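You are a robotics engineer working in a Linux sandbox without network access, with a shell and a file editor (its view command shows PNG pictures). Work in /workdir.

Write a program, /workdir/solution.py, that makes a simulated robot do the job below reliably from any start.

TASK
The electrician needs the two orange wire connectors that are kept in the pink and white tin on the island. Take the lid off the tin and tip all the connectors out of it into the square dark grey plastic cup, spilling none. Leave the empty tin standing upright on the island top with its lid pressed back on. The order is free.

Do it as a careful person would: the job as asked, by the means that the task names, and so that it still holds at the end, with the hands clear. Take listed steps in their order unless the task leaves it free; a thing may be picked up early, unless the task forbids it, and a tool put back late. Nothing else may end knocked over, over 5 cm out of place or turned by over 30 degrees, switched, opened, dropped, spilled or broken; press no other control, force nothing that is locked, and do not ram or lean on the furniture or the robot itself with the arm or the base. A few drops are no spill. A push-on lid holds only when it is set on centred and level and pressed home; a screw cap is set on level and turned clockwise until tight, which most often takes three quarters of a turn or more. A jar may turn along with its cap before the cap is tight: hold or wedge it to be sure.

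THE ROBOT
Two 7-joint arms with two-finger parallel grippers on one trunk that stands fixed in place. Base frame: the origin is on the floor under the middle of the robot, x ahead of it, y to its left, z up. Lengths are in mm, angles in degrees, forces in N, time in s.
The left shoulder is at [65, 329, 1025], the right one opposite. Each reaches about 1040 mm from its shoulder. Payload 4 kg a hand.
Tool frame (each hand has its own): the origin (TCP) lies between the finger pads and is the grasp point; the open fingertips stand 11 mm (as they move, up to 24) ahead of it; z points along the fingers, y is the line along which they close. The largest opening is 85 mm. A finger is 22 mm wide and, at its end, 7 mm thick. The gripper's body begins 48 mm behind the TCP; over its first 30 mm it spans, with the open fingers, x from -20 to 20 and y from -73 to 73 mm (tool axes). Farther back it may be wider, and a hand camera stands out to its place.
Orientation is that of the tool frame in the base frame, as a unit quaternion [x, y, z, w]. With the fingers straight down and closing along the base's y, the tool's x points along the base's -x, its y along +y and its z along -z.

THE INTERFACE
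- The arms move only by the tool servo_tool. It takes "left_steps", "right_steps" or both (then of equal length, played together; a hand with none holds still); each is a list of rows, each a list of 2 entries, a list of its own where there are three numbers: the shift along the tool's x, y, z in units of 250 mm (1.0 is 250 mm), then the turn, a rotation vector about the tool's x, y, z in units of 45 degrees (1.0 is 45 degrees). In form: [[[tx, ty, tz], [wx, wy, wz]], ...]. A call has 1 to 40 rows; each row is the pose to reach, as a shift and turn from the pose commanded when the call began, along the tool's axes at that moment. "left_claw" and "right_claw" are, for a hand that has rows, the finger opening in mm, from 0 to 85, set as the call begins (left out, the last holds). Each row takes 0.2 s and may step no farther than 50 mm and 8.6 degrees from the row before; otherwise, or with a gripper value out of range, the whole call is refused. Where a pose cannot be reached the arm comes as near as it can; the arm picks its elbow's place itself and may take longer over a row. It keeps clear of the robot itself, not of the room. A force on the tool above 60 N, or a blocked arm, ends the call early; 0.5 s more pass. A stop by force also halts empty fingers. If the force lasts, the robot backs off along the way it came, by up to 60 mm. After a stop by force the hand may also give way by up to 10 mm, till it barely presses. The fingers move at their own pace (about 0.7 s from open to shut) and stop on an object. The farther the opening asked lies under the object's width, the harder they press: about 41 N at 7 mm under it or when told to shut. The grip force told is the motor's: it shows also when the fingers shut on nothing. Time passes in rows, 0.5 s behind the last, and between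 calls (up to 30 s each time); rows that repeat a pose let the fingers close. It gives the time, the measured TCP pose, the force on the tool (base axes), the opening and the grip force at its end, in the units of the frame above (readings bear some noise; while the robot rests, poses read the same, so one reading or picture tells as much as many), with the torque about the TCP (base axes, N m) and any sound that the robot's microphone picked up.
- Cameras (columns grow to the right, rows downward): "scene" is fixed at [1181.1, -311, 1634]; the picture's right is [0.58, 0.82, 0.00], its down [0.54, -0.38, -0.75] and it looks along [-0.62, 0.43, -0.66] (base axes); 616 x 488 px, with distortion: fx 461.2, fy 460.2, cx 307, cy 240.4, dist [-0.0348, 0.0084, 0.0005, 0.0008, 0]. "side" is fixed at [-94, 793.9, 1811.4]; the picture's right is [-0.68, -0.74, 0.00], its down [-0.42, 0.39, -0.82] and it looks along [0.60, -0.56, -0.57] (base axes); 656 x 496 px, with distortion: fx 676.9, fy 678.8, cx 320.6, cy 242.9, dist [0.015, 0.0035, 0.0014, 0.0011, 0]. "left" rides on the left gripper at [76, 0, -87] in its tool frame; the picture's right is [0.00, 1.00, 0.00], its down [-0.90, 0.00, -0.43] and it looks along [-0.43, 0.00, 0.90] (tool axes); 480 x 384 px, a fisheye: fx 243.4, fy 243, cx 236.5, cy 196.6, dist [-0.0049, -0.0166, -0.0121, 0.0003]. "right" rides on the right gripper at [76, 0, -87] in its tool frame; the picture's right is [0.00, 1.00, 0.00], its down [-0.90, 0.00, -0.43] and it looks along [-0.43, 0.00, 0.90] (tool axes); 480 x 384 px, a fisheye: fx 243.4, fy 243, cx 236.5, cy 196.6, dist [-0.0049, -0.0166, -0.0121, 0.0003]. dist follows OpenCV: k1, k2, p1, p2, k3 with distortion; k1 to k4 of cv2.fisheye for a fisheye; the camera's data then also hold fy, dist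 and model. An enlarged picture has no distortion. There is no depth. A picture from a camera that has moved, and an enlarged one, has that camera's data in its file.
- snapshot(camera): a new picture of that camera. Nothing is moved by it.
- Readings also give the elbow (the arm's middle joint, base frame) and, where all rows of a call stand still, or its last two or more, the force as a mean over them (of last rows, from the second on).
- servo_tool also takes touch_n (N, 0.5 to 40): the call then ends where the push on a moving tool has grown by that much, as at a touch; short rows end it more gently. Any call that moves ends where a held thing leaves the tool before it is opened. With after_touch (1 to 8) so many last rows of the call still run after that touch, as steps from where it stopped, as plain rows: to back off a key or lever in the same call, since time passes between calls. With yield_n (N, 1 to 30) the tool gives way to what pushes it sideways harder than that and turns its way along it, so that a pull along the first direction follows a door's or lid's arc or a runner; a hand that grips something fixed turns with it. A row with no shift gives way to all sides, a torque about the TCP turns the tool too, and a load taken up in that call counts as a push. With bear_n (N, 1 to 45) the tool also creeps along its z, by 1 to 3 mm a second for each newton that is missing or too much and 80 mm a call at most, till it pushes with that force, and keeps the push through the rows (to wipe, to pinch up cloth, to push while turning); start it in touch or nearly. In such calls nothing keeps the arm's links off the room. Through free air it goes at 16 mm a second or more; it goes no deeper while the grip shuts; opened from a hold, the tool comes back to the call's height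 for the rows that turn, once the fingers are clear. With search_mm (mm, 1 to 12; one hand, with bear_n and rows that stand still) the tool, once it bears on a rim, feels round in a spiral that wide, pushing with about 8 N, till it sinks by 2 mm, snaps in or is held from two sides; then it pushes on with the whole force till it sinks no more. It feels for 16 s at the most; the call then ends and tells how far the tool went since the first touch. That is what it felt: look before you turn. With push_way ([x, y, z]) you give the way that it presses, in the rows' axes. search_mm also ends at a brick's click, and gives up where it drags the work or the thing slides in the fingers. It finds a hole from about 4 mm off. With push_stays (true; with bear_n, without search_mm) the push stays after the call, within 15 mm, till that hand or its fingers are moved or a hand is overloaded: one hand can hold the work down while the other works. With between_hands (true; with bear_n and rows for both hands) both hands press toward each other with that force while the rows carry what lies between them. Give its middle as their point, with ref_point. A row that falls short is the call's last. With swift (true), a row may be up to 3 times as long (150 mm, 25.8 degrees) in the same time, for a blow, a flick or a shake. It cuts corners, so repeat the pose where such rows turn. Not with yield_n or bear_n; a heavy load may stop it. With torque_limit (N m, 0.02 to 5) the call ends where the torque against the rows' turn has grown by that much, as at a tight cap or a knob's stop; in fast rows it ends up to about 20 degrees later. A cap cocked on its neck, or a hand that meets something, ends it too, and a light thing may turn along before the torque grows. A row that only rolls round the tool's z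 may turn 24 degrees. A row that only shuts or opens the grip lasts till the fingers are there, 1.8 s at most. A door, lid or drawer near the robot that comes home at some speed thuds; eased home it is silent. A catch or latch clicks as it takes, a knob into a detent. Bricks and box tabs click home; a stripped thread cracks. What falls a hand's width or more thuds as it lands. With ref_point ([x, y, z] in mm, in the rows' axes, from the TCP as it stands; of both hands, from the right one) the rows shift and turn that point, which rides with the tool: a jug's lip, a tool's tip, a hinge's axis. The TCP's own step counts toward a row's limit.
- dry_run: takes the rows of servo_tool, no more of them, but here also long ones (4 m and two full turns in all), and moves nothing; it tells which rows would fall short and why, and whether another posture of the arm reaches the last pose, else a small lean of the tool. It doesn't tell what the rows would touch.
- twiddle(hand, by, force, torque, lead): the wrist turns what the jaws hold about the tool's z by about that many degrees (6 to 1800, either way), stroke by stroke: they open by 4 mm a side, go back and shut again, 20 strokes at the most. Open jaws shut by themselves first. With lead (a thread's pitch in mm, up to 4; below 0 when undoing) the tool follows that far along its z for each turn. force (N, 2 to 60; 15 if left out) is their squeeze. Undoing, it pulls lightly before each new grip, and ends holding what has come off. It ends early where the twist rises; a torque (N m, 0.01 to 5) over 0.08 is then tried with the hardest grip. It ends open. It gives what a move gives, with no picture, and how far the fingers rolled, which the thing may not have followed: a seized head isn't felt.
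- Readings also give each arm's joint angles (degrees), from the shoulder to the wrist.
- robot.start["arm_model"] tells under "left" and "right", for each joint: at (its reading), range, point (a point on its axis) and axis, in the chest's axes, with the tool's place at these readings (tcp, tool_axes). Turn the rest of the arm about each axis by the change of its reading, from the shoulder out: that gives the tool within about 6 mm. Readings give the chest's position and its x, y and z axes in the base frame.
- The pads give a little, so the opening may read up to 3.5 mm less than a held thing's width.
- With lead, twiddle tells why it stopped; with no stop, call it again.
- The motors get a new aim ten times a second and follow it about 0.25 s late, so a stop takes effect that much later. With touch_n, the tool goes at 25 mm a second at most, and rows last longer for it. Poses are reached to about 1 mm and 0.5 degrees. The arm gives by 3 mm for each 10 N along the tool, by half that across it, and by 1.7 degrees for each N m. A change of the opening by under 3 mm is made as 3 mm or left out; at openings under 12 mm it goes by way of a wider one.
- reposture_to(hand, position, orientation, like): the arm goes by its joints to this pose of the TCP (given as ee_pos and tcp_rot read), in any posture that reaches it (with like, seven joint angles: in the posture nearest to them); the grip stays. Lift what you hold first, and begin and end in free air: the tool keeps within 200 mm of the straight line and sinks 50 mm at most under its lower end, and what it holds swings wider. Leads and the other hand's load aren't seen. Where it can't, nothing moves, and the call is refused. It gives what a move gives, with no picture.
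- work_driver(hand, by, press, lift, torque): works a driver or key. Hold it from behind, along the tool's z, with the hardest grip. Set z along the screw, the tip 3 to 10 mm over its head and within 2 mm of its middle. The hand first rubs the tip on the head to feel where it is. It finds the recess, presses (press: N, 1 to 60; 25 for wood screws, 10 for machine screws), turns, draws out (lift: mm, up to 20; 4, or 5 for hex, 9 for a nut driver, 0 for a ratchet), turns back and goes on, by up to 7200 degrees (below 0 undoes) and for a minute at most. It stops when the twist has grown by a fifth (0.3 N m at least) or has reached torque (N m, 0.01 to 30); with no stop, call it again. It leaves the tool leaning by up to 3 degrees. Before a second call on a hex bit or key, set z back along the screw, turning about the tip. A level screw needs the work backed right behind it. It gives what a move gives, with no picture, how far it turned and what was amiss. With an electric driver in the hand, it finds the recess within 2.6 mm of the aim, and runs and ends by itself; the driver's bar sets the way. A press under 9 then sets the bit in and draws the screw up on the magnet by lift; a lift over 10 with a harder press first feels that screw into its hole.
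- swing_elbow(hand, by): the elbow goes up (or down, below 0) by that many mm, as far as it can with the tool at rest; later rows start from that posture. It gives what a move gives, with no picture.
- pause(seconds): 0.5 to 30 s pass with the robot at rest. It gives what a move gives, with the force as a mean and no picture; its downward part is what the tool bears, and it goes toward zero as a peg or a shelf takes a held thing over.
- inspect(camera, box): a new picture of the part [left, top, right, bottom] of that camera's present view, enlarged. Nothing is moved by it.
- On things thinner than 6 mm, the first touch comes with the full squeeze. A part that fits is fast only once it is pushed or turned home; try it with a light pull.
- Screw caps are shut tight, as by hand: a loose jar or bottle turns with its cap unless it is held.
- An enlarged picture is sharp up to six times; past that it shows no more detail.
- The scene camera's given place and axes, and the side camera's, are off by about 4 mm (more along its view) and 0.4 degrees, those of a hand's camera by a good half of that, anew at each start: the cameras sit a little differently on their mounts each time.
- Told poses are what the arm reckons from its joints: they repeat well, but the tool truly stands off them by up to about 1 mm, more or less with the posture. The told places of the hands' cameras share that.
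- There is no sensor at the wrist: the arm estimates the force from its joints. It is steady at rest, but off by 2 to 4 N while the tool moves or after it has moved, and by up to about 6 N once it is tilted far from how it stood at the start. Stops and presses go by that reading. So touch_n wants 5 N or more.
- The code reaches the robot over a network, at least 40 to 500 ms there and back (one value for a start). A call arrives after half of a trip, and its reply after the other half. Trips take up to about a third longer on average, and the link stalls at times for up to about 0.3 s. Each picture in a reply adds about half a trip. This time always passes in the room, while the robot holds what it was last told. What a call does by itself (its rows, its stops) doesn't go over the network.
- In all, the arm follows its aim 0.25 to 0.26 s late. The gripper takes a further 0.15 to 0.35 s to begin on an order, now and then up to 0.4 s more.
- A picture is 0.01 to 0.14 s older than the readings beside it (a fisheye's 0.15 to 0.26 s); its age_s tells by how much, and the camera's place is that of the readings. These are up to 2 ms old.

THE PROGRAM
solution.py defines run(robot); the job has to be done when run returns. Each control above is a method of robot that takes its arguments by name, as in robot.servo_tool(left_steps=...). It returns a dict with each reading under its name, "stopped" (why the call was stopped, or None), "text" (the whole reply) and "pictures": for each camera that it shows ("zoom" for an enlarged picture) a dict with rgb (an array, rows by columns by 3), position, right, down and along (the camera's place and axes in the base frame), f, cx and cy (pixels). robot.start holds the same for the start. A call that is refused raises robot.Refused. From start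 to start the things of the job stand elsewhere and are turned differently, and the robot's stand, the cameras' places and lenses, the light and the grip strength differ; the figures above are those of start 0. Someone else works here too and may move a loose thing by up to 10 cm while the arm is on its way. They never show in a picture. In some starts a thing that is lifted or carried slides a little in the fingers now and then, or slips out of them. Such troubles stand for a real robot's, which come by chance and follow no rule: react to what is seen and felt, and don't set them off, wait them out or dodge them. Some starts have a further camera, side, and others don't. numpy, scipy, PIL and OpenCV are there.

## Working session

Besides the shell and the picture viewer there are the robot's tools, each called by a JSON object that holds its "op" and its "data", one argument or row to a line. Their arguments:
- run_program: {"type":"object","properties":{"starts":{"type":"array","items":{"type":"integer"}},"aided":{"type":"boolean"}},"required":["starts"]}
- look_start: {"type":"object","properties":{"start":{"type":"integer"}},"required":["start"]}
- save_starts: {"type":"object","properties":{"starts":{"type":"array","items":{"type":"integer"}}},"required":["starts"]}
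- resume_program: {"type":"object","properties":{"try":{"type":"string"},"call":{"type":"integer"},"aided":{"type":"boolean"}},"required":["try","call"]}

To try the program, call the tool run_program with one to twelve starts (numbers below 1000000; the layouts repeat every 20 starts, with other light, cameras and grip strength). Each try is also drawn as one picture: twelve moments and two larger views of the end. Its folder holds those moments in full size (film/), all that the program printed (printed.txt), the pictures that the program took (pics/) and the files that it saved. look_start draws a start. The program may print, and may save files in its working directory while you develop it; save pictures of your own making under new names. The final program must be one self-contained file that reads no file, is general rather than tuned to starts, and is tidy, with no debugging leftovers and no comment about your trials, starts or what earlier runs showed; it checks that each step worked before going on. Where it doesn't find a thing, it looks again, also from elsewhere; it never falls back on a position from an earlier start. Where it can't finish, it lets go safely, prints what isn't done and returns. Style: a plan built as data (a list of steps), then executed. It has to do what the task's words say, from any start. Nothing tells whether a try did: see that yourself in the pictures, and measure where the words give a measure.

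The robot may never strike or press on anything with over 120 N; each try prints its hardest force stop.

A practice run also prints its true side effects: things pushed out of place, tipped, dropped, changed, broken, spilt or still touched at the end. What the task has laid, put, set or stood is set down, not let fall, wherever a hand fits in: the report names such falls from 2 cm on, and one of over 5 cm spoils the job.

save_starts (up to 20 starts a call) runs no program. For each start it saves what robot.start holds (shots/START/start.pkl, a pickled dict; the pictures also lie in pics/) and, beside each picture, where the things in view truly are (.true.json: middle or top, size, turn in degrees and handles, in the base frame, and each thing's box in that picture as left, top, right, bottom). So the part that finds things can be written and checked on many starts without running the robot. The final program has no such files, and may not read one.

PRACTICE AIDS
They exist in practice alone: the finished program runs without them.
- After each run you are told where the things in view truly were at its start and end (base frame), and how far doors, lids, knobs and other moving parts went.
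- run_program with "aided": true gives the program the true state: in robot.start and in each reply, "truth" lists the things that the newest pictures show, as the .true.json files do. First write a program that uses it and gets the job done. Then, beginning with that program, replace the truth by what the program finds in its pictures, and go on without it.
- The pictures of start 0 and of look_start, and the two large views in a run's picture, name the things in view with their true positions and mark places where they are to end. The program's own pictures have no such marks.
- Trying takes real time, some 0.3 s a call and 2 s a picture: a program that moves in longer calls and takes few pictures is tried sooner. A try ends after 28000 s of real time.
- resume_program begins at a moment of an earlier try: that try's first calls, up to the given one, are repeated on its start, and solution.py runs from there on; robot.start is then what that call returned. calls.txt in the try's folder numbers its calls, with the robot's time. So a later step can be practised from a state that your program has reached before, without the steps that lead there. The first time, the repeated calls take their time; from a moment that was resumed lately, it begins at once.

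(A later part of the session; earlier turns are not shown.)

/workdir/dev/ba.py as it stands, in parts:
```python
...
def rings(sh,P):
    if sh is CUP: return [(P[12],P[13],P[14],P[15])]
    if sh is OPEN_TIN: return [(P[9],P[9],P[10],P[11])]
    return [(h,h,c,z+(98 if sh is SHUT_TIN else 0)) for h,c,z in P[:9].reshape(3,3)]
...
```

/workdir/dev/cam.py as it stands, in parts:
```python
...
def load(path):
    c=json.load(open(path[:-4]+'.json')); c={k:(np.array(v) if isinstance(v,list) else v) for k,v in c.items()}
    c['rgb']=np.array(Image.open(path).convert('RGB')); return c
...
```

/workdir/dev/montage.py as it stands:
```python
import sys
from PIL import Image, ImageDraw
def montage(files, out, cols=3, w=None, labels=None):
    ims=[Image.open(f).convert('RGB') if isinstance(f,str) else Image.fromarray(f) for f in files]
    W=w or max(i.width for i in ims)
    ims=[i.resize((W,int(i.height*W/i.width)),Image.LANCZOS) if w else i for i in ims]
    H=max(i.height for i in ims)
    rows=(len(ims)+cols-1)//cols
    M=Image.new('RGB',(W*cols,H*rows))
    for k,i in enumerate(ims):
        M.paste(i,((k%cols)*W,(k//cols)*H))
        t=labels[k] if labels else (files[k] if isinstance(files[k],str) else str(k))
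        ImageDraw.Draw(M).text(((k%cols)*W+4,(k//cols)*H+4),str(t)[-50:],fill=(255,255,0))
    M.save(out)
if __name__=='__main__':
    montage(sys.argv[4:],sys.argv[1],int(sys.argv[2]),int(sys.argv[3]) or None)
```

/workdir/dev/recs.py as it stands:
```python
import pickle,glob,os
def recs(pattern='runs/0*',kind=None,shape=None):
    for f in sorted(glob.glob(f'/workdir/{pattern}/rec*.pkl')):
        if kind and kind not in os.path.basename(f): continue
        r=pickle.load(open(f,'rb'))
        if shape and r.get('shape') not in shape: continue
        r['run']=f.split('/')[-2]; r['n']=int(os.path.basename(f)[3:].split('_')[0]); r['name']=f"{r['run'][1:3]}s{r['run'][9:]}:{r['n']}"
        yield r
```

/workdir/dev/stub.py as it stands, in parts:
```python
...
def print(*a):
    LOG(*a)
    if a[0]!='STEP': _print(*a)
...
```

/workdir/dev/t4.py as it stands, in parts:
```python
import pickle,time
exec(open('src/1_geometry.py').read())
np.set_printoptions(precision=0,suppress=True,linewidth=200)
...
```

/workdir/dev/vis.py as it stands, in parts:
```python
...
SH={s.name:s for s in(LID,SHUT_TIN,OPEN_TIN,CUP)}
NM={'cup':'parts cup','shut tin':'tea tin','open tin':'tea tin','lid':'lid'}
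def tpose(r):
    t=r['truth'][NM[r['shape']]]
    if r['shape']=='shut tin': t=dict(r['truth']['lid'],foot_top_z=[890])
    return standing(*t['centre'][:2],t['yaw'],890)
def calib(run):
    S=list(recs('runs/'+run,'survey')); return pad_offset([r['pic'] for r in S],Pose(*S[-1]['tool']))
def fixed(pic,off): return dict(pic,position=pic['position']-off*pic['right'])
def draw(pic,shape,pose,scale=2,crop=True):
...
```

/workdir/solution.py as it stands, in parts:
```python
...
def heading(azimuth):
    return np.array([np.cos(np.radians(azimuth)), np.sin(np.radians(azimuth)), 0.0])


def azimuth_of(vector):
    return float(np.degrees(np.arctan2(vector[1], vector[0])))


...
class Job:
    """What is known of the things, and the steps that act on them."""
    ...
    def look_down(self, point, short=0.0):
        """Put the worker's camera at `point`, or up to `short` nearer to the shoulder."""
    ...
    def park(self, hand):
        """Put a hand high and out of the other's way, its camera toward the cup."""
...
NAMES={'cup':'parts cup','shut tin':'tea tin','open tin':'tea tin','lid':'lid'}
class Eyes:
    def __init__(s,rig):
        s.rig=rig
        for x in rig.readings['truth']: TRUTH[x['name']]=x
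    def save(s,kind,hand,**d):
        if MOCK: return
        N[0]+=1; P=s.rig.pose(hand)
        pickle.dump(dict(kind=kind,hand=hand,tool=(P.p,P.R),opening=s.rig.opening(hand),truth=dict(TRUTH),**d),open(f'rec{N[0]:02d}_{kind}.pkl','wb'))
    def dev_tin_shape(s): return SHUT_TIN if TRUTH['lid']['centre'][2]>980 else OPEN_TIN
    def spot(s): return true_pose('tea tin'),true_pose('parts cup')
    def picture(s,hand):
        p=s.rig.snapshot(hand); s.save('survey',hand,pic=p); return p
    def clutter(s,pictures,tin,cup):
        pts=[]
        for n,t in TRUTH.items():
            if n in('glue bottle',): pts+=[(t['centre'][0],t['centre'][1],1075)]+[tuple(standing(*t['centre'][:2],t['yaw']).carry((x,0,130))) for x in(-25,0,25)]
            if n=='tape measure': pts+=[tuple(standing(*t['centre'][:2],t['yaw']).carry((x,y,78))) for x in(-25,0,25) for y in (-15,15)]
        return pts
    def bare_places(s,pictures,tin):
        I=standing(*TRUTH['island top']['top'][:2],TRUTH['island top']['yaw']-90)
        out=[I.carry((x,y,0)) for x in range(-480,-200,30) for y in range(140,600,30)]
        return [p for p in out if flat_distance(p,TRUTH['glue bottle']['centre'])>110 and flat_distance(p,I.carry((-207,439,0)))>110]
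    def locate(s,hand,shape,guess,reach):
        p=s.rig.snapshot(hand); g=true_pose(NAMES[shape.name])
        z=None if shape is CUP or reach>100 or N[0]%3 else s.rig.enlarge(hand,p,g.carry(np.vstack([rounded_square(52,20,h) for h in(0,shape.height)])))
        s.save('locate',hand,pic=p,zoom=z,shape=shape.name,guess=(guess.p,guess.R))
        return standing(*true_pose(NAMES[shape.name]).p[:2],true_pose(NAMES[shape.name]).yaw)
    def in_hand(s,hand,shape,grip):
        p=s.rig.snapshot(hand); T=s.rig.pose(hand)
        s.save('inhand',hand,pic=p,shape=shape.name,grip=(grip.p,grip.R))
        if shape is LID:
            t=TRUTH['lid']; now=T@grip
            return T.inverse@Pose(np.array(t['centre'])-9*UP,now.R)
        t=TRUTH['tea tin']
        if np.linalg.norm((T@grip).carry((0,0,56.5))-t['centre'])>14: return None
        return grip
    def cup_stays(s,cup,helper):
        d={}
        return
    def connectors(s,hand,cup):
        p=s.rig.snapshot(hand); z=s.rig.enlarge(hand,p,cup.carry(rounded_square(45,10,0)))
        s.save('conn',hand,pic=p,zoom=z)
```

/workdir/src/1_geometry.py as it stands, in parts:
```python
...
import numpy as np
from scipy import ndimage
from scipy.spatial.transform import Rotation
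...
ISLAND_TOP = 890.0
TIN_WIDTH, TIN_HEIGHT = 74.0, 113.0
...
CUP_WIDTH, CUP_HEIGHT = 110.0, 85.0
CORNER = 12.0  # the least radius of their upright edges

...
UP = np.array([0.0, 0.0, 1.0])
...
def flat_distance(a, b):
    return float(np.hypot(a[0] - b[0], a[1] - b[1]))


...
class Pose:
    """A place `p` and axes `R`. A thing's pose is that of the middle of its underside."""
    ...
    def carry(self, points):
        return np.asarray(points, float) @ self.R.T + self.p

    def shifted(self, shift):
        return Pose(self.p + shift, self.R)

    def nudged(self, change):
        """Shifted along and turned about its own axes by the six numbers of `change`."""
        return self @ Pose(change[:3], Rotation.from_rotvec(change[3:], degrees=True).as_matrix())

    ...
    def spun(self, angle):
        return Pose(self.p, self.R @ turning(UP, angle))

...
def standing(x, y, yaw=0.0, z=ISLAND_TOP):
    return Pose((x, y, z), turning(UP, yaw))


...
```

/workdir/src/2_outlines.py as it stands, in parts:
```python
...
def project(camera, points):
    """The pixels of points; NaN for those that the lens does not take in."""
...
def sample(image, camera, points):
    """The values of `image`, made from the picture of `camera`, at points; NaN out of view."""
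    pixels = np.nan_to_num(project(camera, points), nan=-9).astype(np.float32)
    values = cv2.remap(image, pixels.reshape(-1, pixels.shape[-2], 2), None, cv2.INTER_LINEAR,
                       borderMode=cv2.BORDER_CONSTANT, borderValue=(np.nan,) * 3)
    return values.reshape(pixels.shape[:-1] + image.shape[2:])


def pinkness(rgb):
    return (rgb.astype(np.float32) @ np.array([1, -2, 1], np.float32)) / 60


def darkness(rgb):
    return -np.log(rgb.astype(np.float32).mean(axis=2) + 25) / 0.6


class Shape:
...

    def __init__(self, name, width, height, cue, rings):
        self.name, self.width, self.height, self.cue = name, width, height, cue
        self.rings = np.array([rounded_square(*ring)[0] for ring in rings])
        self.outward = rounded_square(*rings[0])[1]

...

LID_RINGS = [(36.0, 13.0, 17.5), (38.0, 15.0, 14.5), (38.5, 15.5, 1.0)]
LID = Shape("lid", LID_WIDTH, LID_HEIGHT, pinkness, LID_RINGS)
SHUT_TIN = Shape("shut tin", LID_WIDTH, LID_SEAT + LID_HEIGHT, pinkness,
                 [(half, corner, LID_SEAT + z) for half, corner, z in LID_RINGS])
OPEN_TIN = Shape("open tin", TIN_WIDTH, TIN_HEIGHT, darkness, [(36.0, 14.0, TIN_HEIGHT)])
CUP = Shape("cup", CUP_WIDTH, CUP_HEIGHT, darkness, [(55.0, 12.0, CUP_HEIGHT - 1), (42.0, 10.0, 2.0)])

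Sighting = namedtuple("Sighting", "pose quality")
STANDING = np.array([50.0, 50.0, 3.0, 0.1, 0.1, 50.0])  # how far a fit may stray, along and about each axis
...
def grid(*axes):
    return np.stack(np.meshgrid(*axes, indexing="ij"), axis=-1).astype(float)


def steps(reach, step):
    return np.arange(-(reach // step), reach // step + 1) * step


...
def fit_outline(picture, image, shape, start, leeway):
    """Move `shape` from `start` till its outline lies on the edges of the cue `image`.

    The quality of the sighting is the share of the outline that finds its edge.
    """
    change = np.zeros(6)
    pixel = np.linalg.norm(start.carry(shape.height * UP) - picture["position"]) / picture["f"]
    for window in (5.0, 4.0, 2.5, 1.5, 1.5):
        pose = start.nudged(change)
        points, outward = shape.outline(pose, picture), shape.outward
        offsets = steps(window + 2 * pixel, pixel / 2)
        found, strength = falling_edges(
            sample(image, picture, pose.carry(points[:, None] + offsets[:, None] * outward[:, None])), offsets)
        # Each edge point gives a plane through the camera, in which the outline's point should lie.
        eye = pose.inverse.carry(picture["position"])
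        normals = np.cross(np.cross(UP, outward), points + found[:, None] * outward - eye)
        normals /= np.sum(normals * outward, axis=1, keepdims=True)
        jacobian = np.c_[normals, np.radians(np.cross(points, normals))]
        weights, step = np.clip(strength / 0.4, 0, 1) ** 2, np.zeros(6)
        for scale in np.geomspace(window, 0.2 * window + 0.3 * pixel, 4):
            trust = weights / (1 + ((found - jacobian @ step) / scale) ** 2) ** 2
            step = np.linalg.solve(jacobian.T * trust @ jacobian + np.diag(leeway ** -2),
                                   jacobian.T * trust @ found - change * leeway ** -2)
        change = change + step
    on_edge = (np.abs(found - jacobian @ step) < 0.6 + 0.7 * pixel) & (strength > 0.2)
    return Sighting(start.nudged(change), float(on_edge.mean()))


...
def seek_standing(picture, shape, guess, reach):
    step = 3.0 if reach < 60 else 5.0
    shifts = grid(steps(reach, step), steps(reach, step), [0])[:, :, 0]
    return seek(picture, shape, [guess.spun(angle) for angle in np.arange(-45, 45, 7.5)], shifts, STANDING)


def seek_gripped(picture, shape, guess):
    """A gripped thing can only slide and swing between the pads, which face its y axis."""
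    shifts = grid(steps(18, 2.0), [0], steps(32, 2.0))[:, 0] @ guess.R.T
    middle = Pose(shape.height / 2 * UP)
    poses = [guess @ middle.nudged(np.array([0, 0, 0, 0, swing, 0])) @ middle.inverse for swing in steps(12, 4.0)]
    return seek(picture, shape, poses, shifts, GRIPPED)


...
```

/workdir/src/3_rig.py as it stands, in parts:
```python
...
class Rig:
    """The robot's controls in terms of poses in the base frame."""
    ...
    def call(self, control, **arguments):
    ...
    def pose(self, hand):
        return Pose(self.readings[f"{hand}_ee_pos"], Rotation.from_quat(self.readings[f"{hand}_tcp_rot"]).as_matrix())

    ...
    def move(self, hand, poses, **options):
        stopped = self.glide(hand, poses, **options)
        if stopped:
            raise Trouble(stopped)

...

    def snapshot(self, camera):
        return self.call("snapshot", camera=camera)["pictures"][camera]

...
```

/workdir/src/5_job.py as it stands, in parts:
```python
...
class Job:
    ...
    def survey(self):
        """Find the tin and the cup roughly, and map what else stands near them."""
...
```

```bash
cd /workdir && python - <<'E'
def sub(p,a,b):
    s=open(p).read(); assert a in s,(p,a); open(p,'w').write(s.replace(a,b))
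V='src/2_outlines.py'
sub(V,"-np.log(rgb.astype(np.float32).mean(axis=2) + 25) / 0.6","-rgb.astype(np.float32).mean(axis=2) / 80")
sub(V,"[(36.0, 13.0, 17.5), (38.0, 15.0, 14.5), (38.5, 15.5, 1.0)]","[(37.0, 14.5, 17.5), (37.9, 15.2, 16.3), (39.3, 17.0, 2.3)]")
sub(V,"[(36.0, 14.0, TIN_HEIGHT)]","[(35.6, 14.4, 112.5)]")
sub(V,"[(55.0, 12.0, CUP_HEIGHT - 1), (42.0, 10.0, 2.0)])","[(55.1, 15.0, CUP_HEIGHT), (42.0, 12.0, 2.0)], aspect=0.956)")
sub(V,"height, cue, rings):","height, cue, rings, aspect=1.0):")
sub(V,"for ring in rings])\n","for ring in rings]) * (1, aspect, 1)\n")
sub(V,"np.arange(-45, 45, 7.5)","np.arange(-90, 90, 7.5)")
sub('src/1_geometry.py',"CORNER = 12.0","CORNER = 14.0")
E
cat > dev/t10.py <<'E'
from vis import *
from collections import defaultdict
rng=np.random.default_rng(0); res=defaultdict(list); bad=[]
for run in sorted({r.split('/')[-2] for r in glob.glob('runs/00[89]*/rec01*')}):
    off=calib(run); last=None; line=[]
    for r in recs('runs/'+run):
        if r['n']>34 or r['kind'] not in('locate','inhand'): continue
        sh=SH[r['shape']]; pic=fixed(r['pic'],off); tool=Pose(*r['tool'])
        if r['kind']=='locate':
            T=tpose(r); s=seek_standing(pic,sh,T.shifted(np.r_[rng.uniform(-20,20,2),0]).spun(rng.uniform(-30,30)),40)
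            e=tool.R.T@(s.pose.p-T.p); dy=(s.pose.yaw-T.yaw+45)%90-45; h=pic['position'][2]-890-sh.height
            res[(r['shape'],h>175,'f')].append((*e,dy,s.quality)); last=e
            if r['zoom'] and sh is not CUP:
                z=dict(r['zoom'],position=pic['position']); s=fit_outline(z,sh.cue(z['rgb']),sh,standing(*s.pose.p[:2],s.pose.yaw),STANDING)
                e=tool.R.T@(s.pose.p-T.p); dy=(s.pose.yaw-T.yaw+45)%90-45; res[(r['shape'],h>175,'z')].append((*e,dy,s.quality))
        else:
            G=tool@Pose(*r['grip']); s=seek_gripped(pic,sh,G); t=r['truth'][NM[r['shape']]]
            e=tool.R.T@(s.pose.carry(sh.height/2*UP)-t['centre']); rot=Rotation.from_matrix(G.R.T@s.pose.R).as_rotvec(degrees=True)
            res[('h'+r['shape'],0,'')].append((*e,rot[1],s.quality))
            if sh is LID and r['n']>29: line.append(f"rel {e-last} rot {rot}")
            if s.quality<.6: bad.append((draw(pic,sh,s.pose),f"{r['name']} {s.quality:.2f}"))
    print(run,line)
for k,v in sorted(res.items()):
    a=np.array(v); print(k,len(v),'mean',a.mean(0)[:4],'sd',a.std(0)[:4],'max',abs(a[:,:4]).max(0),'q %.2f..%.2f'%(a[:,4].min(),a[:,4].mean()))
if bad: montage([b[0] for b in bad[:8]],'dev/m1.png',4,400,[b[1] for b in bad])
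print(len(bad))
E
python dev/t10.py
```

```text
008_start21 ['rel [-0.2  0.6  0.1] rot [-0.1  0.1 -0.1]', 'rel [-0.5  0.1  0.2] rot [-0.1  0.3 -0. ]', 'rel [ 1.1 -0.2 -0.5] rot [-0.   0.6 -0. ]']
008_start27 ['rel [-0.4  0.6  2.1] rot [ 0.  -0.1 -0. ]', 'rel [-0.4  0.5  2.1] rot [-0.1 -0.3 -0.1]', 'rel [-0.  -1.4  1.3] rot [-0.1  0.3 -0.1]']
009_start20 ['rel [0.9 0.5 0.1] rot [ 0.1 -0.7 -0. ]']
009_start25 ['rel [-0.3 -0.5  0.2] rot [0.  0.6 0. ]']
009_start33 ['rel [-0.2  0.1  0.9] rot [-0.   0.2  0. ]']
009_start36 ['rel [0.  0.  0.4] rot [-0.   0.4 -0. ]']
009_start38 ['rel [0.7 0.5 1.4] rot [ 0.1  0.3 -0.1]']
009_start43 ['rel [ 1.1 -0.1  1.6] rot [ 0.1 -0.   0. ]']
('cup', np.True_, 'f') 24 mean [ 0.6 -0.5 -0.5 -0.1] sd [1.4 0.9 2.2 0.3] max [2.9 2.  4.2 0.6] q 0.82..0.96
('hlid', 0, '') 32 mean [ 0.5  0.1 -0.7 -0. ] sd [1.3 0.6 1.9 0.7] max [2.4 1.5 5.  3.5] q 0.68..0.93
('hopen tin', 0, '') 40 mean [ 0.6  0.1 -1.3 -0. ] sd [1.3 0.7 2.3 0.7] max [2.5 1.5 7.1 2.4] q 0.80..0.92
('lid', np.False_, 'f') 8 mean [ 0.6 -0.1 -0.5  0.2] sd [1.3 1.  1.7 0.3] max [2.2 1.6 2.7 0.9] q 0.78..0.92
('lid', np.False_, 'z') 2 mean [-1.   0.2 -1.3 -0.2] sd [1.7 0.4 1.3 0.1] max [2.7 0.6 2.6 0.2] q 0.97..0.97
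('lid', np.True_, 'f') 10 mean [ 0.1 -1.   0.1  0.2] sd [1.5 1.4 2.1 0.9] max [3.3 2.7 4.4 2.6] q 0.65..0.88
('lid', np.True_, 'z') 2 mean [-1.3  0.1 -1.4 -0.1] sd [1.3 0.3 1.1 0.1] max [2.6 0.4 2.5 0.2] q 0.97..0.98
('open tin', np.False_, 'f') 16 mean [ 0.  -0.1 -0.4  0. ] sd [1.3 0.8 2.1 0.4] max [2.3 1.6 5.4 0.8] q 0.87..0.98
('open tin', np.False_, 'z') 4 mean [-0.8 -0.1 -2.   0.2] sd [0.9 0.6 0.9 0.1] max [2.  0.7 3.2 0.4] q 0.87..0.90
('open tin', np.True_, 'f') 24 mean [ 0.2 -0.1  0.  -0. ] sd [1.3 0.8 1.9 0.4] max [2.1 1.8 3.7 0.9] q 0.93..0.99
('open tin', np.True_, 'z') 12 mean [ 0.5 -0.1 -1.2  0.2] sd [1.6 0.5 1.8 0.3] max [2.8 1.2 4.6 0.6] q 0.83..0.92
('shut tin', np.False_, 'f') 38 mean [ 0.7  0.  -1.4  0.1] sd [1.3 1.  2.1 0.4] max [2.7 2.1 5.6 1.2] q 0.67..0.85
('shut tin', np.False_, 'z') 14 mean [-0.6  0.3 -1.6  0.1] sd [1.7 0.6 1.8 0.3] max [2.8 1.8 4.8 0.8] q 0.95..0.97
('shut tin', np.True_, 'f') 16 mean [ 0.8 -0.8 -1.3 -0.1] sd [1.1 1.  1.5 0.2] max [2.4 2.  3.7 0.5] q 0.73..0.89
('shut tin', np.True_, 'z') 4 mean [-0.2 -0.1 -1.3  0. ] sd [0.9 0.5 1.  0.1] max [1.6 0.7 2.9 0.1] q 0.92..0.97
0
```

```bash
cd /workdir && cat > src/2_scene.py <<'E'
# ---------------------------------------------------------------------------- the island as a whole

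def pink_places(pictures):
    """Where the shut tin may stand, the likeliest first: lid-sized pink patches at the lid's height."""
    cell = 6.0
    places = grid(np.arange(200, 1150, cell), np.arange(-900, 900, cell), [ISLAND_TOP + SHUT_TIN.height])[:, :, 0]
    score = np.zeros(places.shape[:2])
    for picture in pictures:
        red, green, _ = np.moveaxis(picture["rgb"].astype(np.float32), -1, 0)
        pink = np.clip(3 * pinkness(picture["rgb"]) - 0.7, 0, 1) * (green > 0.3 * red)
        patch = np.nan_to_num(sample(pink.astype(np.float32), picture, places))
        score += np.maximum(0, ndimage.uniform_filter(patch, 11) - 0.7 * ndimage.uniform_filter(patch, 27))
    peaks = np.argwhere((score == ndimage.maximum_filter(score, 21)) & (score > 0.2))
    return [standing(*places[i, j, :2]) for i, j in peaks[np.argsort(-score[tuple(peaks.T)])[:3]]]


def raised_points(pictures, middle, reach):
    """Points on the edges of things that stand near `middle`, where the pictures agree in depth."""
    cell, window = 2.5, (7, 7)
    plane = grid(middle[0] + steps(reach, cell), middle[1] + steps(reach, cell), [ISLAND_TOP])[:, :, 0]
    own_hand = cv2.dilate(np.uint8(np.max([picture["rgb"] for picture in pictures], axis=(0, 3)) < 70), np.ones((9, 9)))
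    greys = [np.where(own_hand, np.nan, np.sqrt(picture["rgb"].mean(axis=2))).astype(np.float32) for picture in pictures]
    heights = np.arange(-30, Room.TALLEST - 20, 6.0)
    agreement = []
    for height in heights:
        views = np.array([sample(grey, picture, plane + height * UP) for grey, picture in zip(greys, pictures)])
        detail = np.array([view - cv2.GaussianBlur(view, (9, 9), 2) for view in views])
        seen = np.array([cv2.erode(np.uint8(np.isfinite(view)), np.ones(window)) for view in detail])
        detail, count = np.nan_to_num(detail) * seen, seen.sum(axis=0)
        own = cv2.blur(np.sum(detail ** 2, axis=0), window)
        shared = cv2.blur(detail.sum(axis=0) ** 2, window) - own
        agreement.append(np.where(count >= 4, shared / (np.maximum(count - 1.0, 1) * (own + 0.02 * count)), 0))
    agreement = np.array(agreement)
    best = agreement.argmax(axis=0)
    found = (agreement.max(axis=0) > 0.65) & (heights[best] > 10)
    points = plane[found] + heights[best[found], None] * UP
    company = cKDTree(points).query_ball_point(points, 9.0, return_length=True)
    return points[company >= 12]


E
sed -i 's/^from scipy import ndimage/from scipy import ndimage\nfrom scipy.spatial import cKDTree/' src/1_geometry.py
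cat > dev/t11.py <<'E'
from vis import *
import json
for s in range(20):
    st=pickle.load(open(f'shots/{s}/start.pkl','rb')); T={}
    for f in glob.glob(f'shots/{s}/pics/*.true.json'):
        d=json.load(open(f))
        for x in (d if isinstance(d,list) else d.get('things',[])): T[x['name']]=x
    t=T['tea tin']['centre']; P=st['pictures']; out=[]
    for cams in (('scene','side','left','right'),('scene','left','right'),('scene',),('left','right')):
        out.append([int(flat_distance(p.p,t)) for p in pink_places([P[c] for c in cams])])
    print(s,out)
E
python dev/t11.py
cat > dev/t12.py <<'E'
from vis import *
class Room: TALLEST=260
import vis; vis.Room=Room
ims=[];lab=[]
for run in sorted({r.split('/')[-2] for r in glob.glob('runs/00[89]*/rec01*')}):
    S=list(recs('runs/'+run,'survey')); P=[r['pic'] for r in S]; T=S[-1]['truth']
    mid=(2*np.array(T['tea tin']['centre'])+T['parts cup']['centre'])/3; t=time.time()
    pts=raised_points(P,mid,380); t=time.time()-t
    plane=grid(mid[0]+steps(380,2),mid[1]+steps(380,2),[890])[:,:,0]
    im=np.nan_to_num(np.nanmedian([sample(p['rgb'].astype(np.float32),p,plane) for p in P],axis=0)).astype(np.uint8)
    for p in pts[np.argsort(pts[:,2])]:
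        c=cv2.applyColorMap(np.uint8([[(p[2]-890)/240*255]]),cv2.COLORMAP_JET)[0,0][::-1]
        cv2.circle(im,(int((p[1]-mid[1]+380)/2),int((p[0]-mid[0]+380)/2)),1,tuple(map(int,c)),-1)
    g=T['glue bottle']['centre']; near=pts[np.hypot(*(pts[:,:2]-g[:2]).T)<20]
    ims.append(im[::-1,::-1].copy()); lab.append(f"{run} {len(pts)} {t:.1f}s top {near[:,2].max() if len(near) else 0}")
montage(ims,'dev/m1.png',4,440,lab)
E
python dev/t12.py 2>&1 | grep -v -i warn
```

```text
0 [[6, 1002, 1002], [6, 146], [3], [15, 146]]
1 [[2], [4, 126], [10], [28, 126]]
2 [[6, 207], [12, 173], [4], [12, 173]]
3 [[10], [7], [6], [10]]
4 [[7], [7], [7], [4]]
5 [[4, 201, 623], [10], [8], [5]]
6 [[6, 912, 781], [11, 912, 781], [11, 110, 912], [16]]
7 [[1], [5], [20], [13]]
8 [[1, 784, 168], [7, 784, 168], [1, 784], [7, 168]]
9 [[15, 714, 667], [15, 714, 667], [12, 714, 667], [21]]
10 [[6, 244], [6], [4], [2]]
11 [[9, 198], [9, 210], [9], [12, 209]]
12 [[7, 713, 198], [7, 713, 217], [2, 713], [7, 217]]
13 [[14], [14], [10], [26]]
14 [[4, 196, 153], [5, 196, 153], [2, 196, 153], [28, 197]]
15 [[10, 994, 641], [16, 158], [10], [16, 158]]
16 [[4, 821, 809], [2, 821, 809], [2, 821, 809], [22]]
17 [[7], [7], [12], [16]]
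18 [[2, 949, 938], [2, 119, 949], [4, 119, 949], [20]]
19 [[5, 212], [11], [1, 6], [11]]
  im=np.nan_to_num(np.nanmedian([sample(p['rgb'].astype(np.float32),p,plane) for p in P],axis=0)).astype(np.uint8)
```

View /workdir/dev/m1.png

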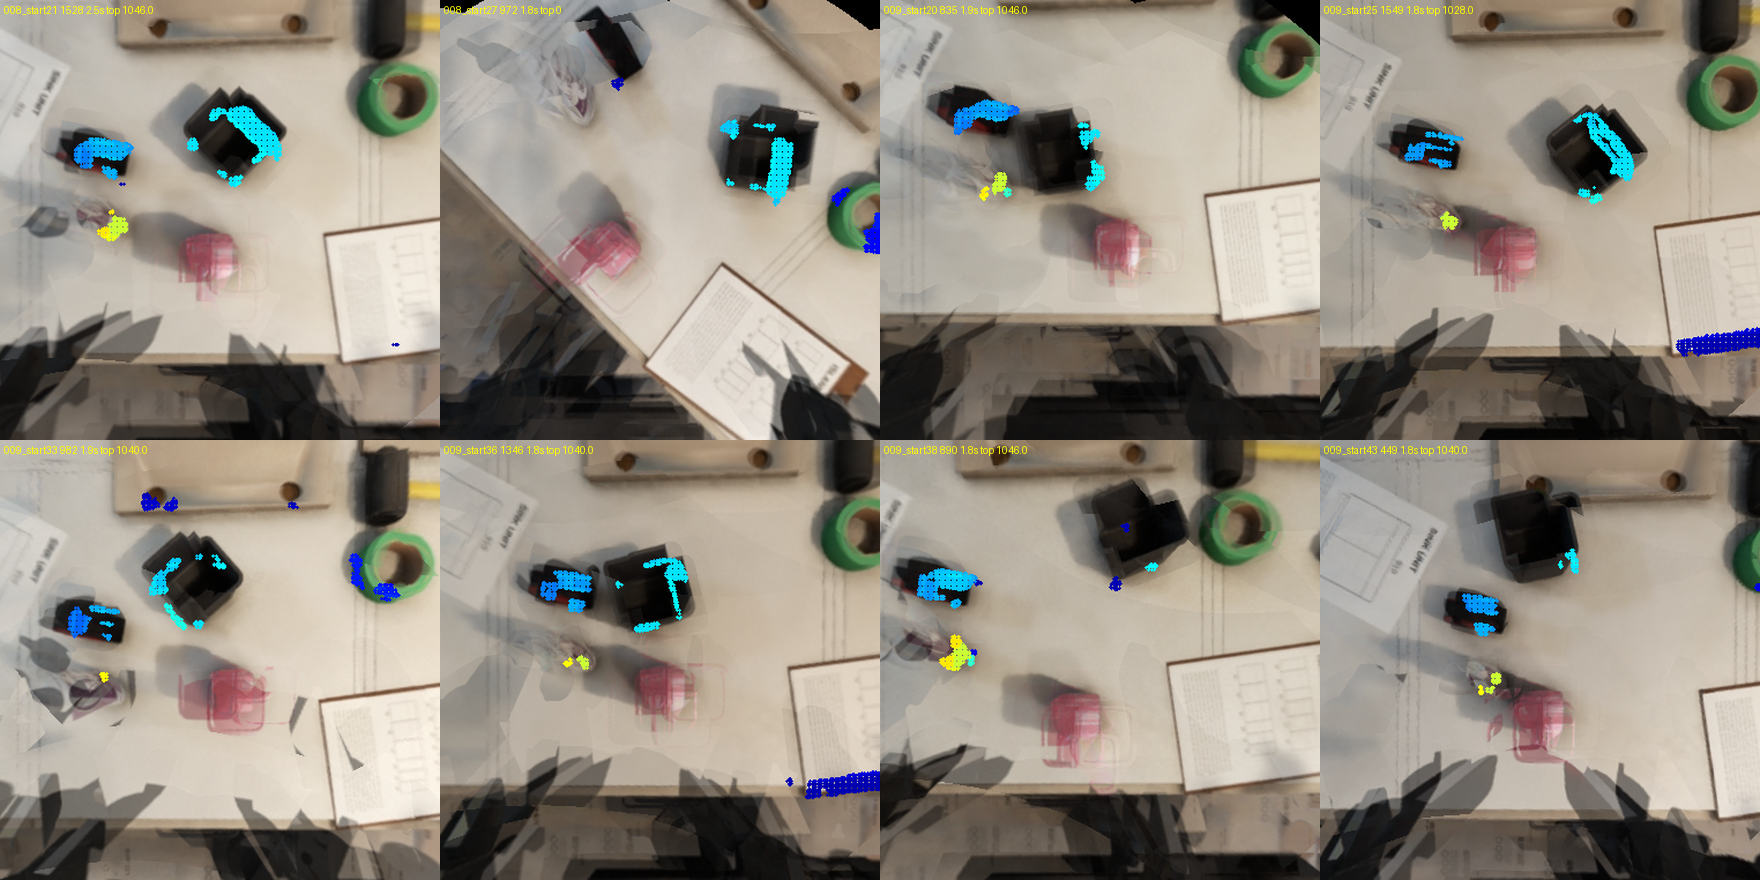

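```bash
cd /workdir && python - <<'E'
def sub(p,a,b):
    s=open(p).read(); assert a in s,(p,a); open(p,'w').write(s.replace(a,b))
def cut(p,a,b,new=''):
    s=open(p).read(); i=s.index(a); j=s.index(b,i) if b else len(s); open(p,'w').write(s[:i]+new+s[j:])
cut('src/3_rig.py','    def snapshot(',None,'''
class Eyes:
    """Measurements with the camera of one hand."""

    def __init__(self, rig, hand):
        self.rig, self.hand = rig, hand
        self.offset = 0.0  # of the camera on its mount, along the line on which the fingers close

    def corrected(self, picture):
        return dict(picture, position=picture["position"] - self.offset * picture["right"])

    def picture(self):
        return self.corrected(self.rig.call("snapshot", camera=self.hand)["pictures"][self.hand])

    def close_up(self, picture, points):
        """A new, enlarged picture of the part of `picture` that shows `points`."""
        pixels = project(picture, points)
        size = np.array(picture["rgb"].shape[1::-1])
        low = np.clip(np.nanmin(pixels, axis=0) - 12, 0, size - 40)
        high = np.clip(np.nanmax(pixels, axis=0) + 12, low + 40, size)
        box = [int(value) for value in (*low, *high)]
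        return self.corrected(self.rig.call("inspect", camera=self.hand, box=box)["pictures"]["zoom"])

    def locate(self, shapes, guess, reach, least=0.55):
        """The best sighting of one of `shapes` standing within `reach` of `guess`, or None."""
        picture = self.picture()
        sighting = max((seek_standing(picture, shape, guess, reach) for shape in shapes), key=lambda s: s.quality)
        shape = sighting.shape
        if shape.cue is pinkness and sighting.quality > 0.4:
            zoom = self.close_up(picture, sighting.pose.carry(shape.rings.reshape(-1, 3)))
            sighting = fit_outline(zoom, shape.cue(zoom["rgb"]), shape, sighting.pose, STANDING)
        return sighting if sighting.quality >= least else None

    def in_hand(self, shape, grip):
        """The pose of a gripped thing in the tool frame, if it is found near `grip`."""
        tool = self.rig.pose(self.hand)
        sighting = seek_gripped(self.picture(), shape, tool @ grip)
        return tool.inverse @ sighting.pose if sighting.quality >= 0.55 else None


''')
V='src/2_outlines.py'
sub(V,'"pose quality")','"shape pose quality")')
sub(V,'Sighting(start.nudged(change)','Sighting(shape, start.nudged(change)')
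sub(V,"step = 3.0 if reach < 60 else 5.0","step = np.clip(reach / 25, 3, 8)")
E
cat > dev/survey_probe.py <<'E'
import pickle
def run(robot):
    job=Job.__new__(Job); job.rig=rig=Rig(robot); job.lid=job.cup=None
    job.tin=pink_places(list(robot.start['pictures'].values()))[0]
    T={x['name']:x for x in robot.start['truth']}
    job.cup=standing(*T['parts cup']['centre'][:2])
    job.worker,job.helper=sorted(rig.arms,key=lambda h:flat_distance(rig.arms[h].shoulder,job.tin.p))
    job.room=Room(job.tin.p); job.park(job.helper); h=job.worker; eyes=Eyes(rig,h)
    out=azimuth_of(job.tin.p-rig.arms[h].shoulder); S=[]
    for place in (job.tin.p-90*heading(out)+130*heading(out+90),job.tin.p-90*heading(out)-130*heading(out+90),job.tin.p-40*heading(out),(job.tin.p+job.cup.p)/2):
        job.look_down(place+440*UP,short=100); P=rig.pose(h); pics=[eyes.picture()]; a=P.yaw
        for d in (-55*heading(a),55*heading(a+90)-10*heading(a)):
            rig.move(h,[P.shifted(d)],step=25); pics.append(eyes.picture())
        S.append(pics)
    for x in rig.readings['truth']: T[x['name']]=x
    pickle.dump((S,T),open('survey.pkl','wb'))
E
cat src/1_*.py src/2_o*.py src/2_s*.py src/3_*.py src/4_*.py src/5_*.py dev/survey_probe.py > solution.py; python -c "import solution"
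```

```text
(no output)
```

{"op": "run_program", "data": {
  "starts": [40,47,49,63],
  "aided": true
}}

```text
start 40: the program ran to its end; ended at 38 s after 26 calls; force stops 0; side effects: none; picture: runs/010_start40/film.png
truly, at the start (base frame, mm): tea tin middle [581.0, 210.0, 946.0], turned 90.0 degrees; parts cup middle [719.0, 301.0, 932.0], turned 9.0 degrees; island top top [1000.0, 0.0, 890.0], turned 90.0 degrees; lid middle [581.0, 210.0, 997.0], turned 90.0 degrees; fitting list middle [575.0, -95.0, 893.0], its own corners [[662.0, 58.0, 893.0], [448.0, 28.0, 893.0], [487.0, -248.0, 893.0], [701.0, -218.0, 893.0]], 100% lying open; clipboard middle [577.0, -113.0, 896.0], turned -172.0 degrees; first clipboard clip middle [597.0, -254.0, 908.0], turned to -0.0 degrees (shut 0.0, open 30.0)
truly, at the end (base frame, mm): tea tin middle [581.0, 210.0, 946.0], turned 90.0 degrees; parts cup middle [719.0, 301.0, 932.0], turned 9.0 degrees; island top top [1000.0, 0.0, 890.0], turned 90.0 degrees; lid middle [581.0, 210.0, 997.0], turned 90.0 degrees; glue bottle middle [688.0, 427.0, 982.0], turned 55.0 degrees; first clipboard clip middle [597.0, -254.0, 908.0], turned to -0.0 degrees (shut 0.0, open 30.0); tape measure middle [793.0, 439.0, 929.0], turned 80.0 degrees; clipboard middle [577.0, -113.0, 896.0], turned -172.0 degrees; fitting list middle [575.0, -95.0, 893.0], its own corners [[662.0, 58.0, 893.0], [448.0, 28.0, 893.0], [487.0, -248.0, 893.0], [701.0, -218.0, 893.0]], 100% lying open; red tape measure hook middle [797.0, 460.0, 901.0], slid to -0.0 (shut 0.0, open 75.0)
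truly, parts that move: first clipboard clip turns from 0 (shut) to 30 (open) degrees: -0 at the start, -0 to -0 on the way, -0 at the end; red tape measure hook slides from 0 (shut) to 75 (open) mm: -0 at the start, -0 to -0 on the way, -0 at the end

start 47: the program ran to its end; ended at 52 s after 27 calls; force stops 0; side effects: none; picture: runs/010_start47/film.png
truly, at the start (base frame, mm): tea tin middle [573.0, -277.0, 946.0], turned 45.0 degrees; parts cup middle [723.0, -514.0, 932.0], turned -8.0 degrees; island top top [742.0, -743.0, 890.0], turned 45.0 degrees; fitting list middle [375.0, -509.0, 893.0], its own corners [[545.0, -463.0, 893.0], [372.0, -333.0, 893.0], [204.0, -555.0, 893.0], [377.0, -685.0, 893.0]], 100% lying open; clipboard middle [364.0, -523.0, 896.0], turned 143.0 degrees; lid middle [573.0, -277.0, 997.0], turned 45.0 degrees; first clipboard clip middle [278.0, -637.0, 908.0], turned to -0.0 degrees (shut 0.0, open 30.0)
truly, at the end (base frame, mm): tea tin middle [573.0, -277.0, 946.0], turned 45.0 degrees; parts cup middle [723.0, -514.0, 932.0], turned -8.0 degrees; island top top [742.0, -743.0, 890.0], turned 45.0 degrees; lid middle [573.0, -277.0, 997.0], turned 45.0 degrees; glue bottle middle [824.0, -220.0, 982.0], turned 10.0 degrees; fitting list middle [375.0, -509.0, 893.0], its own corners [[545.0, -463.0, 893.0], [372.0, -333.0, 893.0], [204.0, -555.0, 893.0], [377.0, -685.0, 893.0]], 100% lying open; tape measure middle [907.0, -286.0, 929.0], turned 35.0 degrees
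truly, parts that move: first clipboard clip turns from 0 (shut) to 30 (open) degrees: -0 at the start, -0 to -0 on the way, -0 at the end

start 49: the program ran to its end; ended at 34 s after 26 calls; force stops 0; side effects: none; picture: runs/010_start49/film.png
truly, at the start (base frame, mm): tea tin middle [593.0, 160.0, 946.0], turned 90.0 degrees; parts cup middle [840.0, 34.0, 932.0], turned -19.0 degrees; island top top [1000.0, -50.0, 890.0], turned 90.0 degrees; lid middle [593.0, 160.0, 997.0], turned 90.0 degrees; fitting list middle [575.0, -145.0, 893.0], its own corners [[662.0, 8.0, 893.0], [448.0, -22.0, 893.0], [487.0, -298.0, 893.0], [701.0, -268.0, 893.0]], 100% lying open; clipboard middle [577.0, -163.0, 896.0], turned -172.0 degrees
truly, at the end (base frame, mm): tea tin middle [593.0, 160.0, 946.0], turned 90.0 degrees; parts cup middle [840.0, 34.0, 932.0], turned -19.0 degrees; island top top [1000.0, -50.0, 890.0], turned 90.0 degrees; lid middle [593.0, 160.0, 997.0], turned 90.0 degrees; glue bottle middle [688.0, 377.0, 982.0], turned 55.0 degrees; first clipboard clip middle [597.0, -304.0, 908.0], turned to -0.0 degrees (shut 0.0, open 30.0); tape measure middle [793.0, 389.0, 929.0], turned 80.0 degrees; clipboard middle [577.0, -163.0, 896.0], turned -172.0 degrees; fitting list middle [575.0, -145.0, 893.0], its own corners [[662.0, 8.0, 893.0], [448.0, -22.0, 893.0], [487.0, -298.0, 893.0], [701.0, -268.0, 893.0]], 100% lying open; red tape measure hook middle [797.0, 410.0, 901.0], slid to -0.0 (shut 0.0, open 75.0); tape roll middle [889.0, -101.0, 908.0], turned 90.0 degrees; island pan unit upper drawer middle [648.0, 222.0, 775.0], slid to 0.0 (shut 0.0, open 454.0)
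truly, parts that move: first clipboard clip turns from 0 (shut) to 30 (open) degrees: -0 at the start, -0 to -0 on the way, -0 at the end; red tape measure hook slides from 0 (shut) to 75 (open) mm: -0 at the start, -0 to -0 on the way, -0 at the end; island pan unit upper drawer slides from 0 (shut) to 454 (open) mm: 0 at the start, 0 to 0 on the way, 0 at the end

start 63: the program ran to its end; ended at 42 s after 27 calls; force stops 0; side effects: none; picture: runs/010_start63/film.png
truly, at the start (base frame, mm): tea tin middle [630.0, 282.0, 946.0], turned 90.0 degrees; parts cup middle [905.0, 295.0, 932.0], turned 12.0 degrees; island top top [1000.0, -50.0, 890.0], turned 90.0 degrees; lid middle [630.0, 282.0, 997.0], turned 90.0 degrees; fitting list middle [575.0, -145.0, 893.0], its own corners [[662.0, 8.0, 893.0], [448.0, -22.0, 893.0], [487.0, -298.0, 893.0], [701.0, -268.0, 893.0]], 100% lying open; clipboard middle [577.0, -163.0, 896.0], turned -172.0 degrees
truly, at the end (base frame, mm): tea tin middle [630.0, 282.0, 946.0], turned 90.0 degrees; parts cup middle [905.0, 295.0, 932.0], turned 12.0 degrees; island top top [1000.0, -50.0, 890.0], turned 90.0 degrees; lid middle [630.0, 282.0, 997.0], turned 90.0 degrees; glue bottle middle [688.0, 377.0, 982.0], turned 55.0 degrees; tape measure middle [793.0, 389.0, 929.0], turned 80.0 degrees; red tape measure hook middle [797.0, 410.0, 901.0], slid to -0.0 (shut 0.0, open 75.0); first clipboard clip middle [597.0, -304.0, 908.0], turned to -0.0 degrees (shut 0.0, open 30.0); clipboard middle [577.0, -163.0, 896.0], turned -172.0 degrees; fitting list middle [575.0, -145.0, 893.0], its own corners [[662.0, 8.0, 893.0], [448.0, -22.0, 893.0], [487.0, -298.0, 893.0], [701.0, -268.0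, 893.0]], 100% lying open
truly, parts that move: first clipboard clip turns from 0 (shut) to 30 (open) degrees: -0 at the start, -0 to -0 on the way, -0 at the end; red tape measure hook slides from 0 (shut) to 75 (open) mm: -0 at the start, -0 to -0 on the way, -0 at the end; island pan unit upper drawer slides from 0 (shut) to 454 (open) mm: 0 at the start, 0 to 0 on the way, 0 at the end
```

```bash
cd /workdir && python - <<'E'
def cut(p,a,b,new=''):
    s=open(p).read(); i=s.index(a); j=s.index(b,i) if b else len(s); open(p,'w').write(s[:i]+new+s[j:])
cut('src/2_scene.py','def raised_points(',None,'''def island_grid(middle, reach, cell):
    return grid(middle[0] + steps(reach, cell), middle[1] + steps(reach, cell), [ISLAND_TOP])[:, :, 0]


def without_hand(pictures):
    """The pictures' colours, NaN where they show the hand itself, which is dark in them all."""
    dark = np.max([picture["rgb"].mean(axis=2) for picture in pictures], axis=0) < 60
    hand = ndimage.binary_dilation(ndimage.binary_fill_holes(dark), iterations=5)
    return [dict(picture, rgb=np.where(hand[..., None], np.float32("nan"), picture["rgb"])) for picture in pictures]


def raised_points(pictures):
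    """Points on the edges of what stands on the island, from pictures taken close together."""
    eye = pictures[0]["position"]
    ground = island_grid(eye, 560, 2.8)

    def detail(picture, height):
        level = ground + (eye - ground) * height / (eye[2] - ISLAND_TOP)
        view = np.sqrt(sample(picture["rgb"], picture, level))
        return view - cv2.blur(view, (7, 7))

    def summed(values):
        return cv2.sepFilter2D(np.abs(values).sum(axis=2), -1, np.ones(5) / 5, np.ones(5) / 5)

    first = detail(pictures[0], 0)
    heights = np.r_[-300, -150, -80, -40, -20, np.arange(-7, Room.TALLEST, 7.0)]
    mismatch = np.array([np.max([summed(first - detail(other, height)) for other in pictures[1:]], axis=0)
                         for height in heights])
    mismatch = np.nan_to_num(mismatch / (summed(first) + 0.15), nan=9)
    best, least = heights[mismatch.argmin(axis=0)], mismatch.min(axis=0)
    rival = np.where(np.abs(heights[:, None, None] - best) > 30, mismatch, 9).min(axis=0)
    found = (best > 12) & (summed(first) > 0.5) & (least < 0.55) & (rival > 1.5 * least) & (mismatch[6] < 9)
    points = (ground + (eye - ground) * best[..., None] / (eye[2] - ISLAND_TOP))[found]
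    return points[cKDTree(points).query_ball_point(points, 10.0, return_length=True) >= 20]


''')
s=open('src/2_outlines.py').read()
s=s.replace('''    values = cv2.remap(image, pixels.reshape(-1, pixels.shape[-2], 2), None, cv2.INTER_LINEAR,
                       borderMode''','''    values = cv2.remap(np.float32(image), pixels.reshape(-1, pixels.shape[-2], 2), None, cv2.INTER_LINEAR,
                       borderMode''')
open('src/2_outlines.py','w').write(s)
E
cat > dev/t12.py <<'E'
from vis import *
import warnings; warnings.simplefilter('ignore')
class Room: TALLEST=240
import vis; vis.Room=Room
ims=[];lab=[]
for f in sorted(glob.glob('runs/010*/survey.pkl')):
    S,T=pickle.load(open(f,'rb')); P=without_hand(sum(S,[])); mid=np.array(T['tea tin']['centre'])
    for k in range(4):
        t=time.time(); pts=raised_points(P[3*k:3*k+3]); t=time.time()-t
        im=np.nan_to_num(sample(P[3*k]['rgb'],P[3*k],island_grid(mid,440,2))).astype(np.uint8)
        for p in pts[np.argsort(pts[:,2])]:
            c=cv2.applyColorMap(np.uint8([[(p[2]-890)/240*255]]),cv2.COLORMAP_JET)[0,0][::-1]
            cv2.circle(im,(int((p[1]-mid[1]+440)/2),int((p[0]-mid[0]+440)/2)),1,tuple(map(int,c)),-1)
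        g=T['glue bottle']['centre']; near=pts[np.hypot(*(pts[:,:2]-g[:2]).T)<20]
        ims.append(im[::-1,::-1].copy()); lab.append(f"{f[9:16]} {len(pts)} {t:.1f}s top {near[:,2].max() if len(near) else 0} eye {P[3*k]['position'].round()}")
montage(ims,'dev/m1.png',4,400,lab)
E
python dev/t12.py
```

```text
(no output)
```

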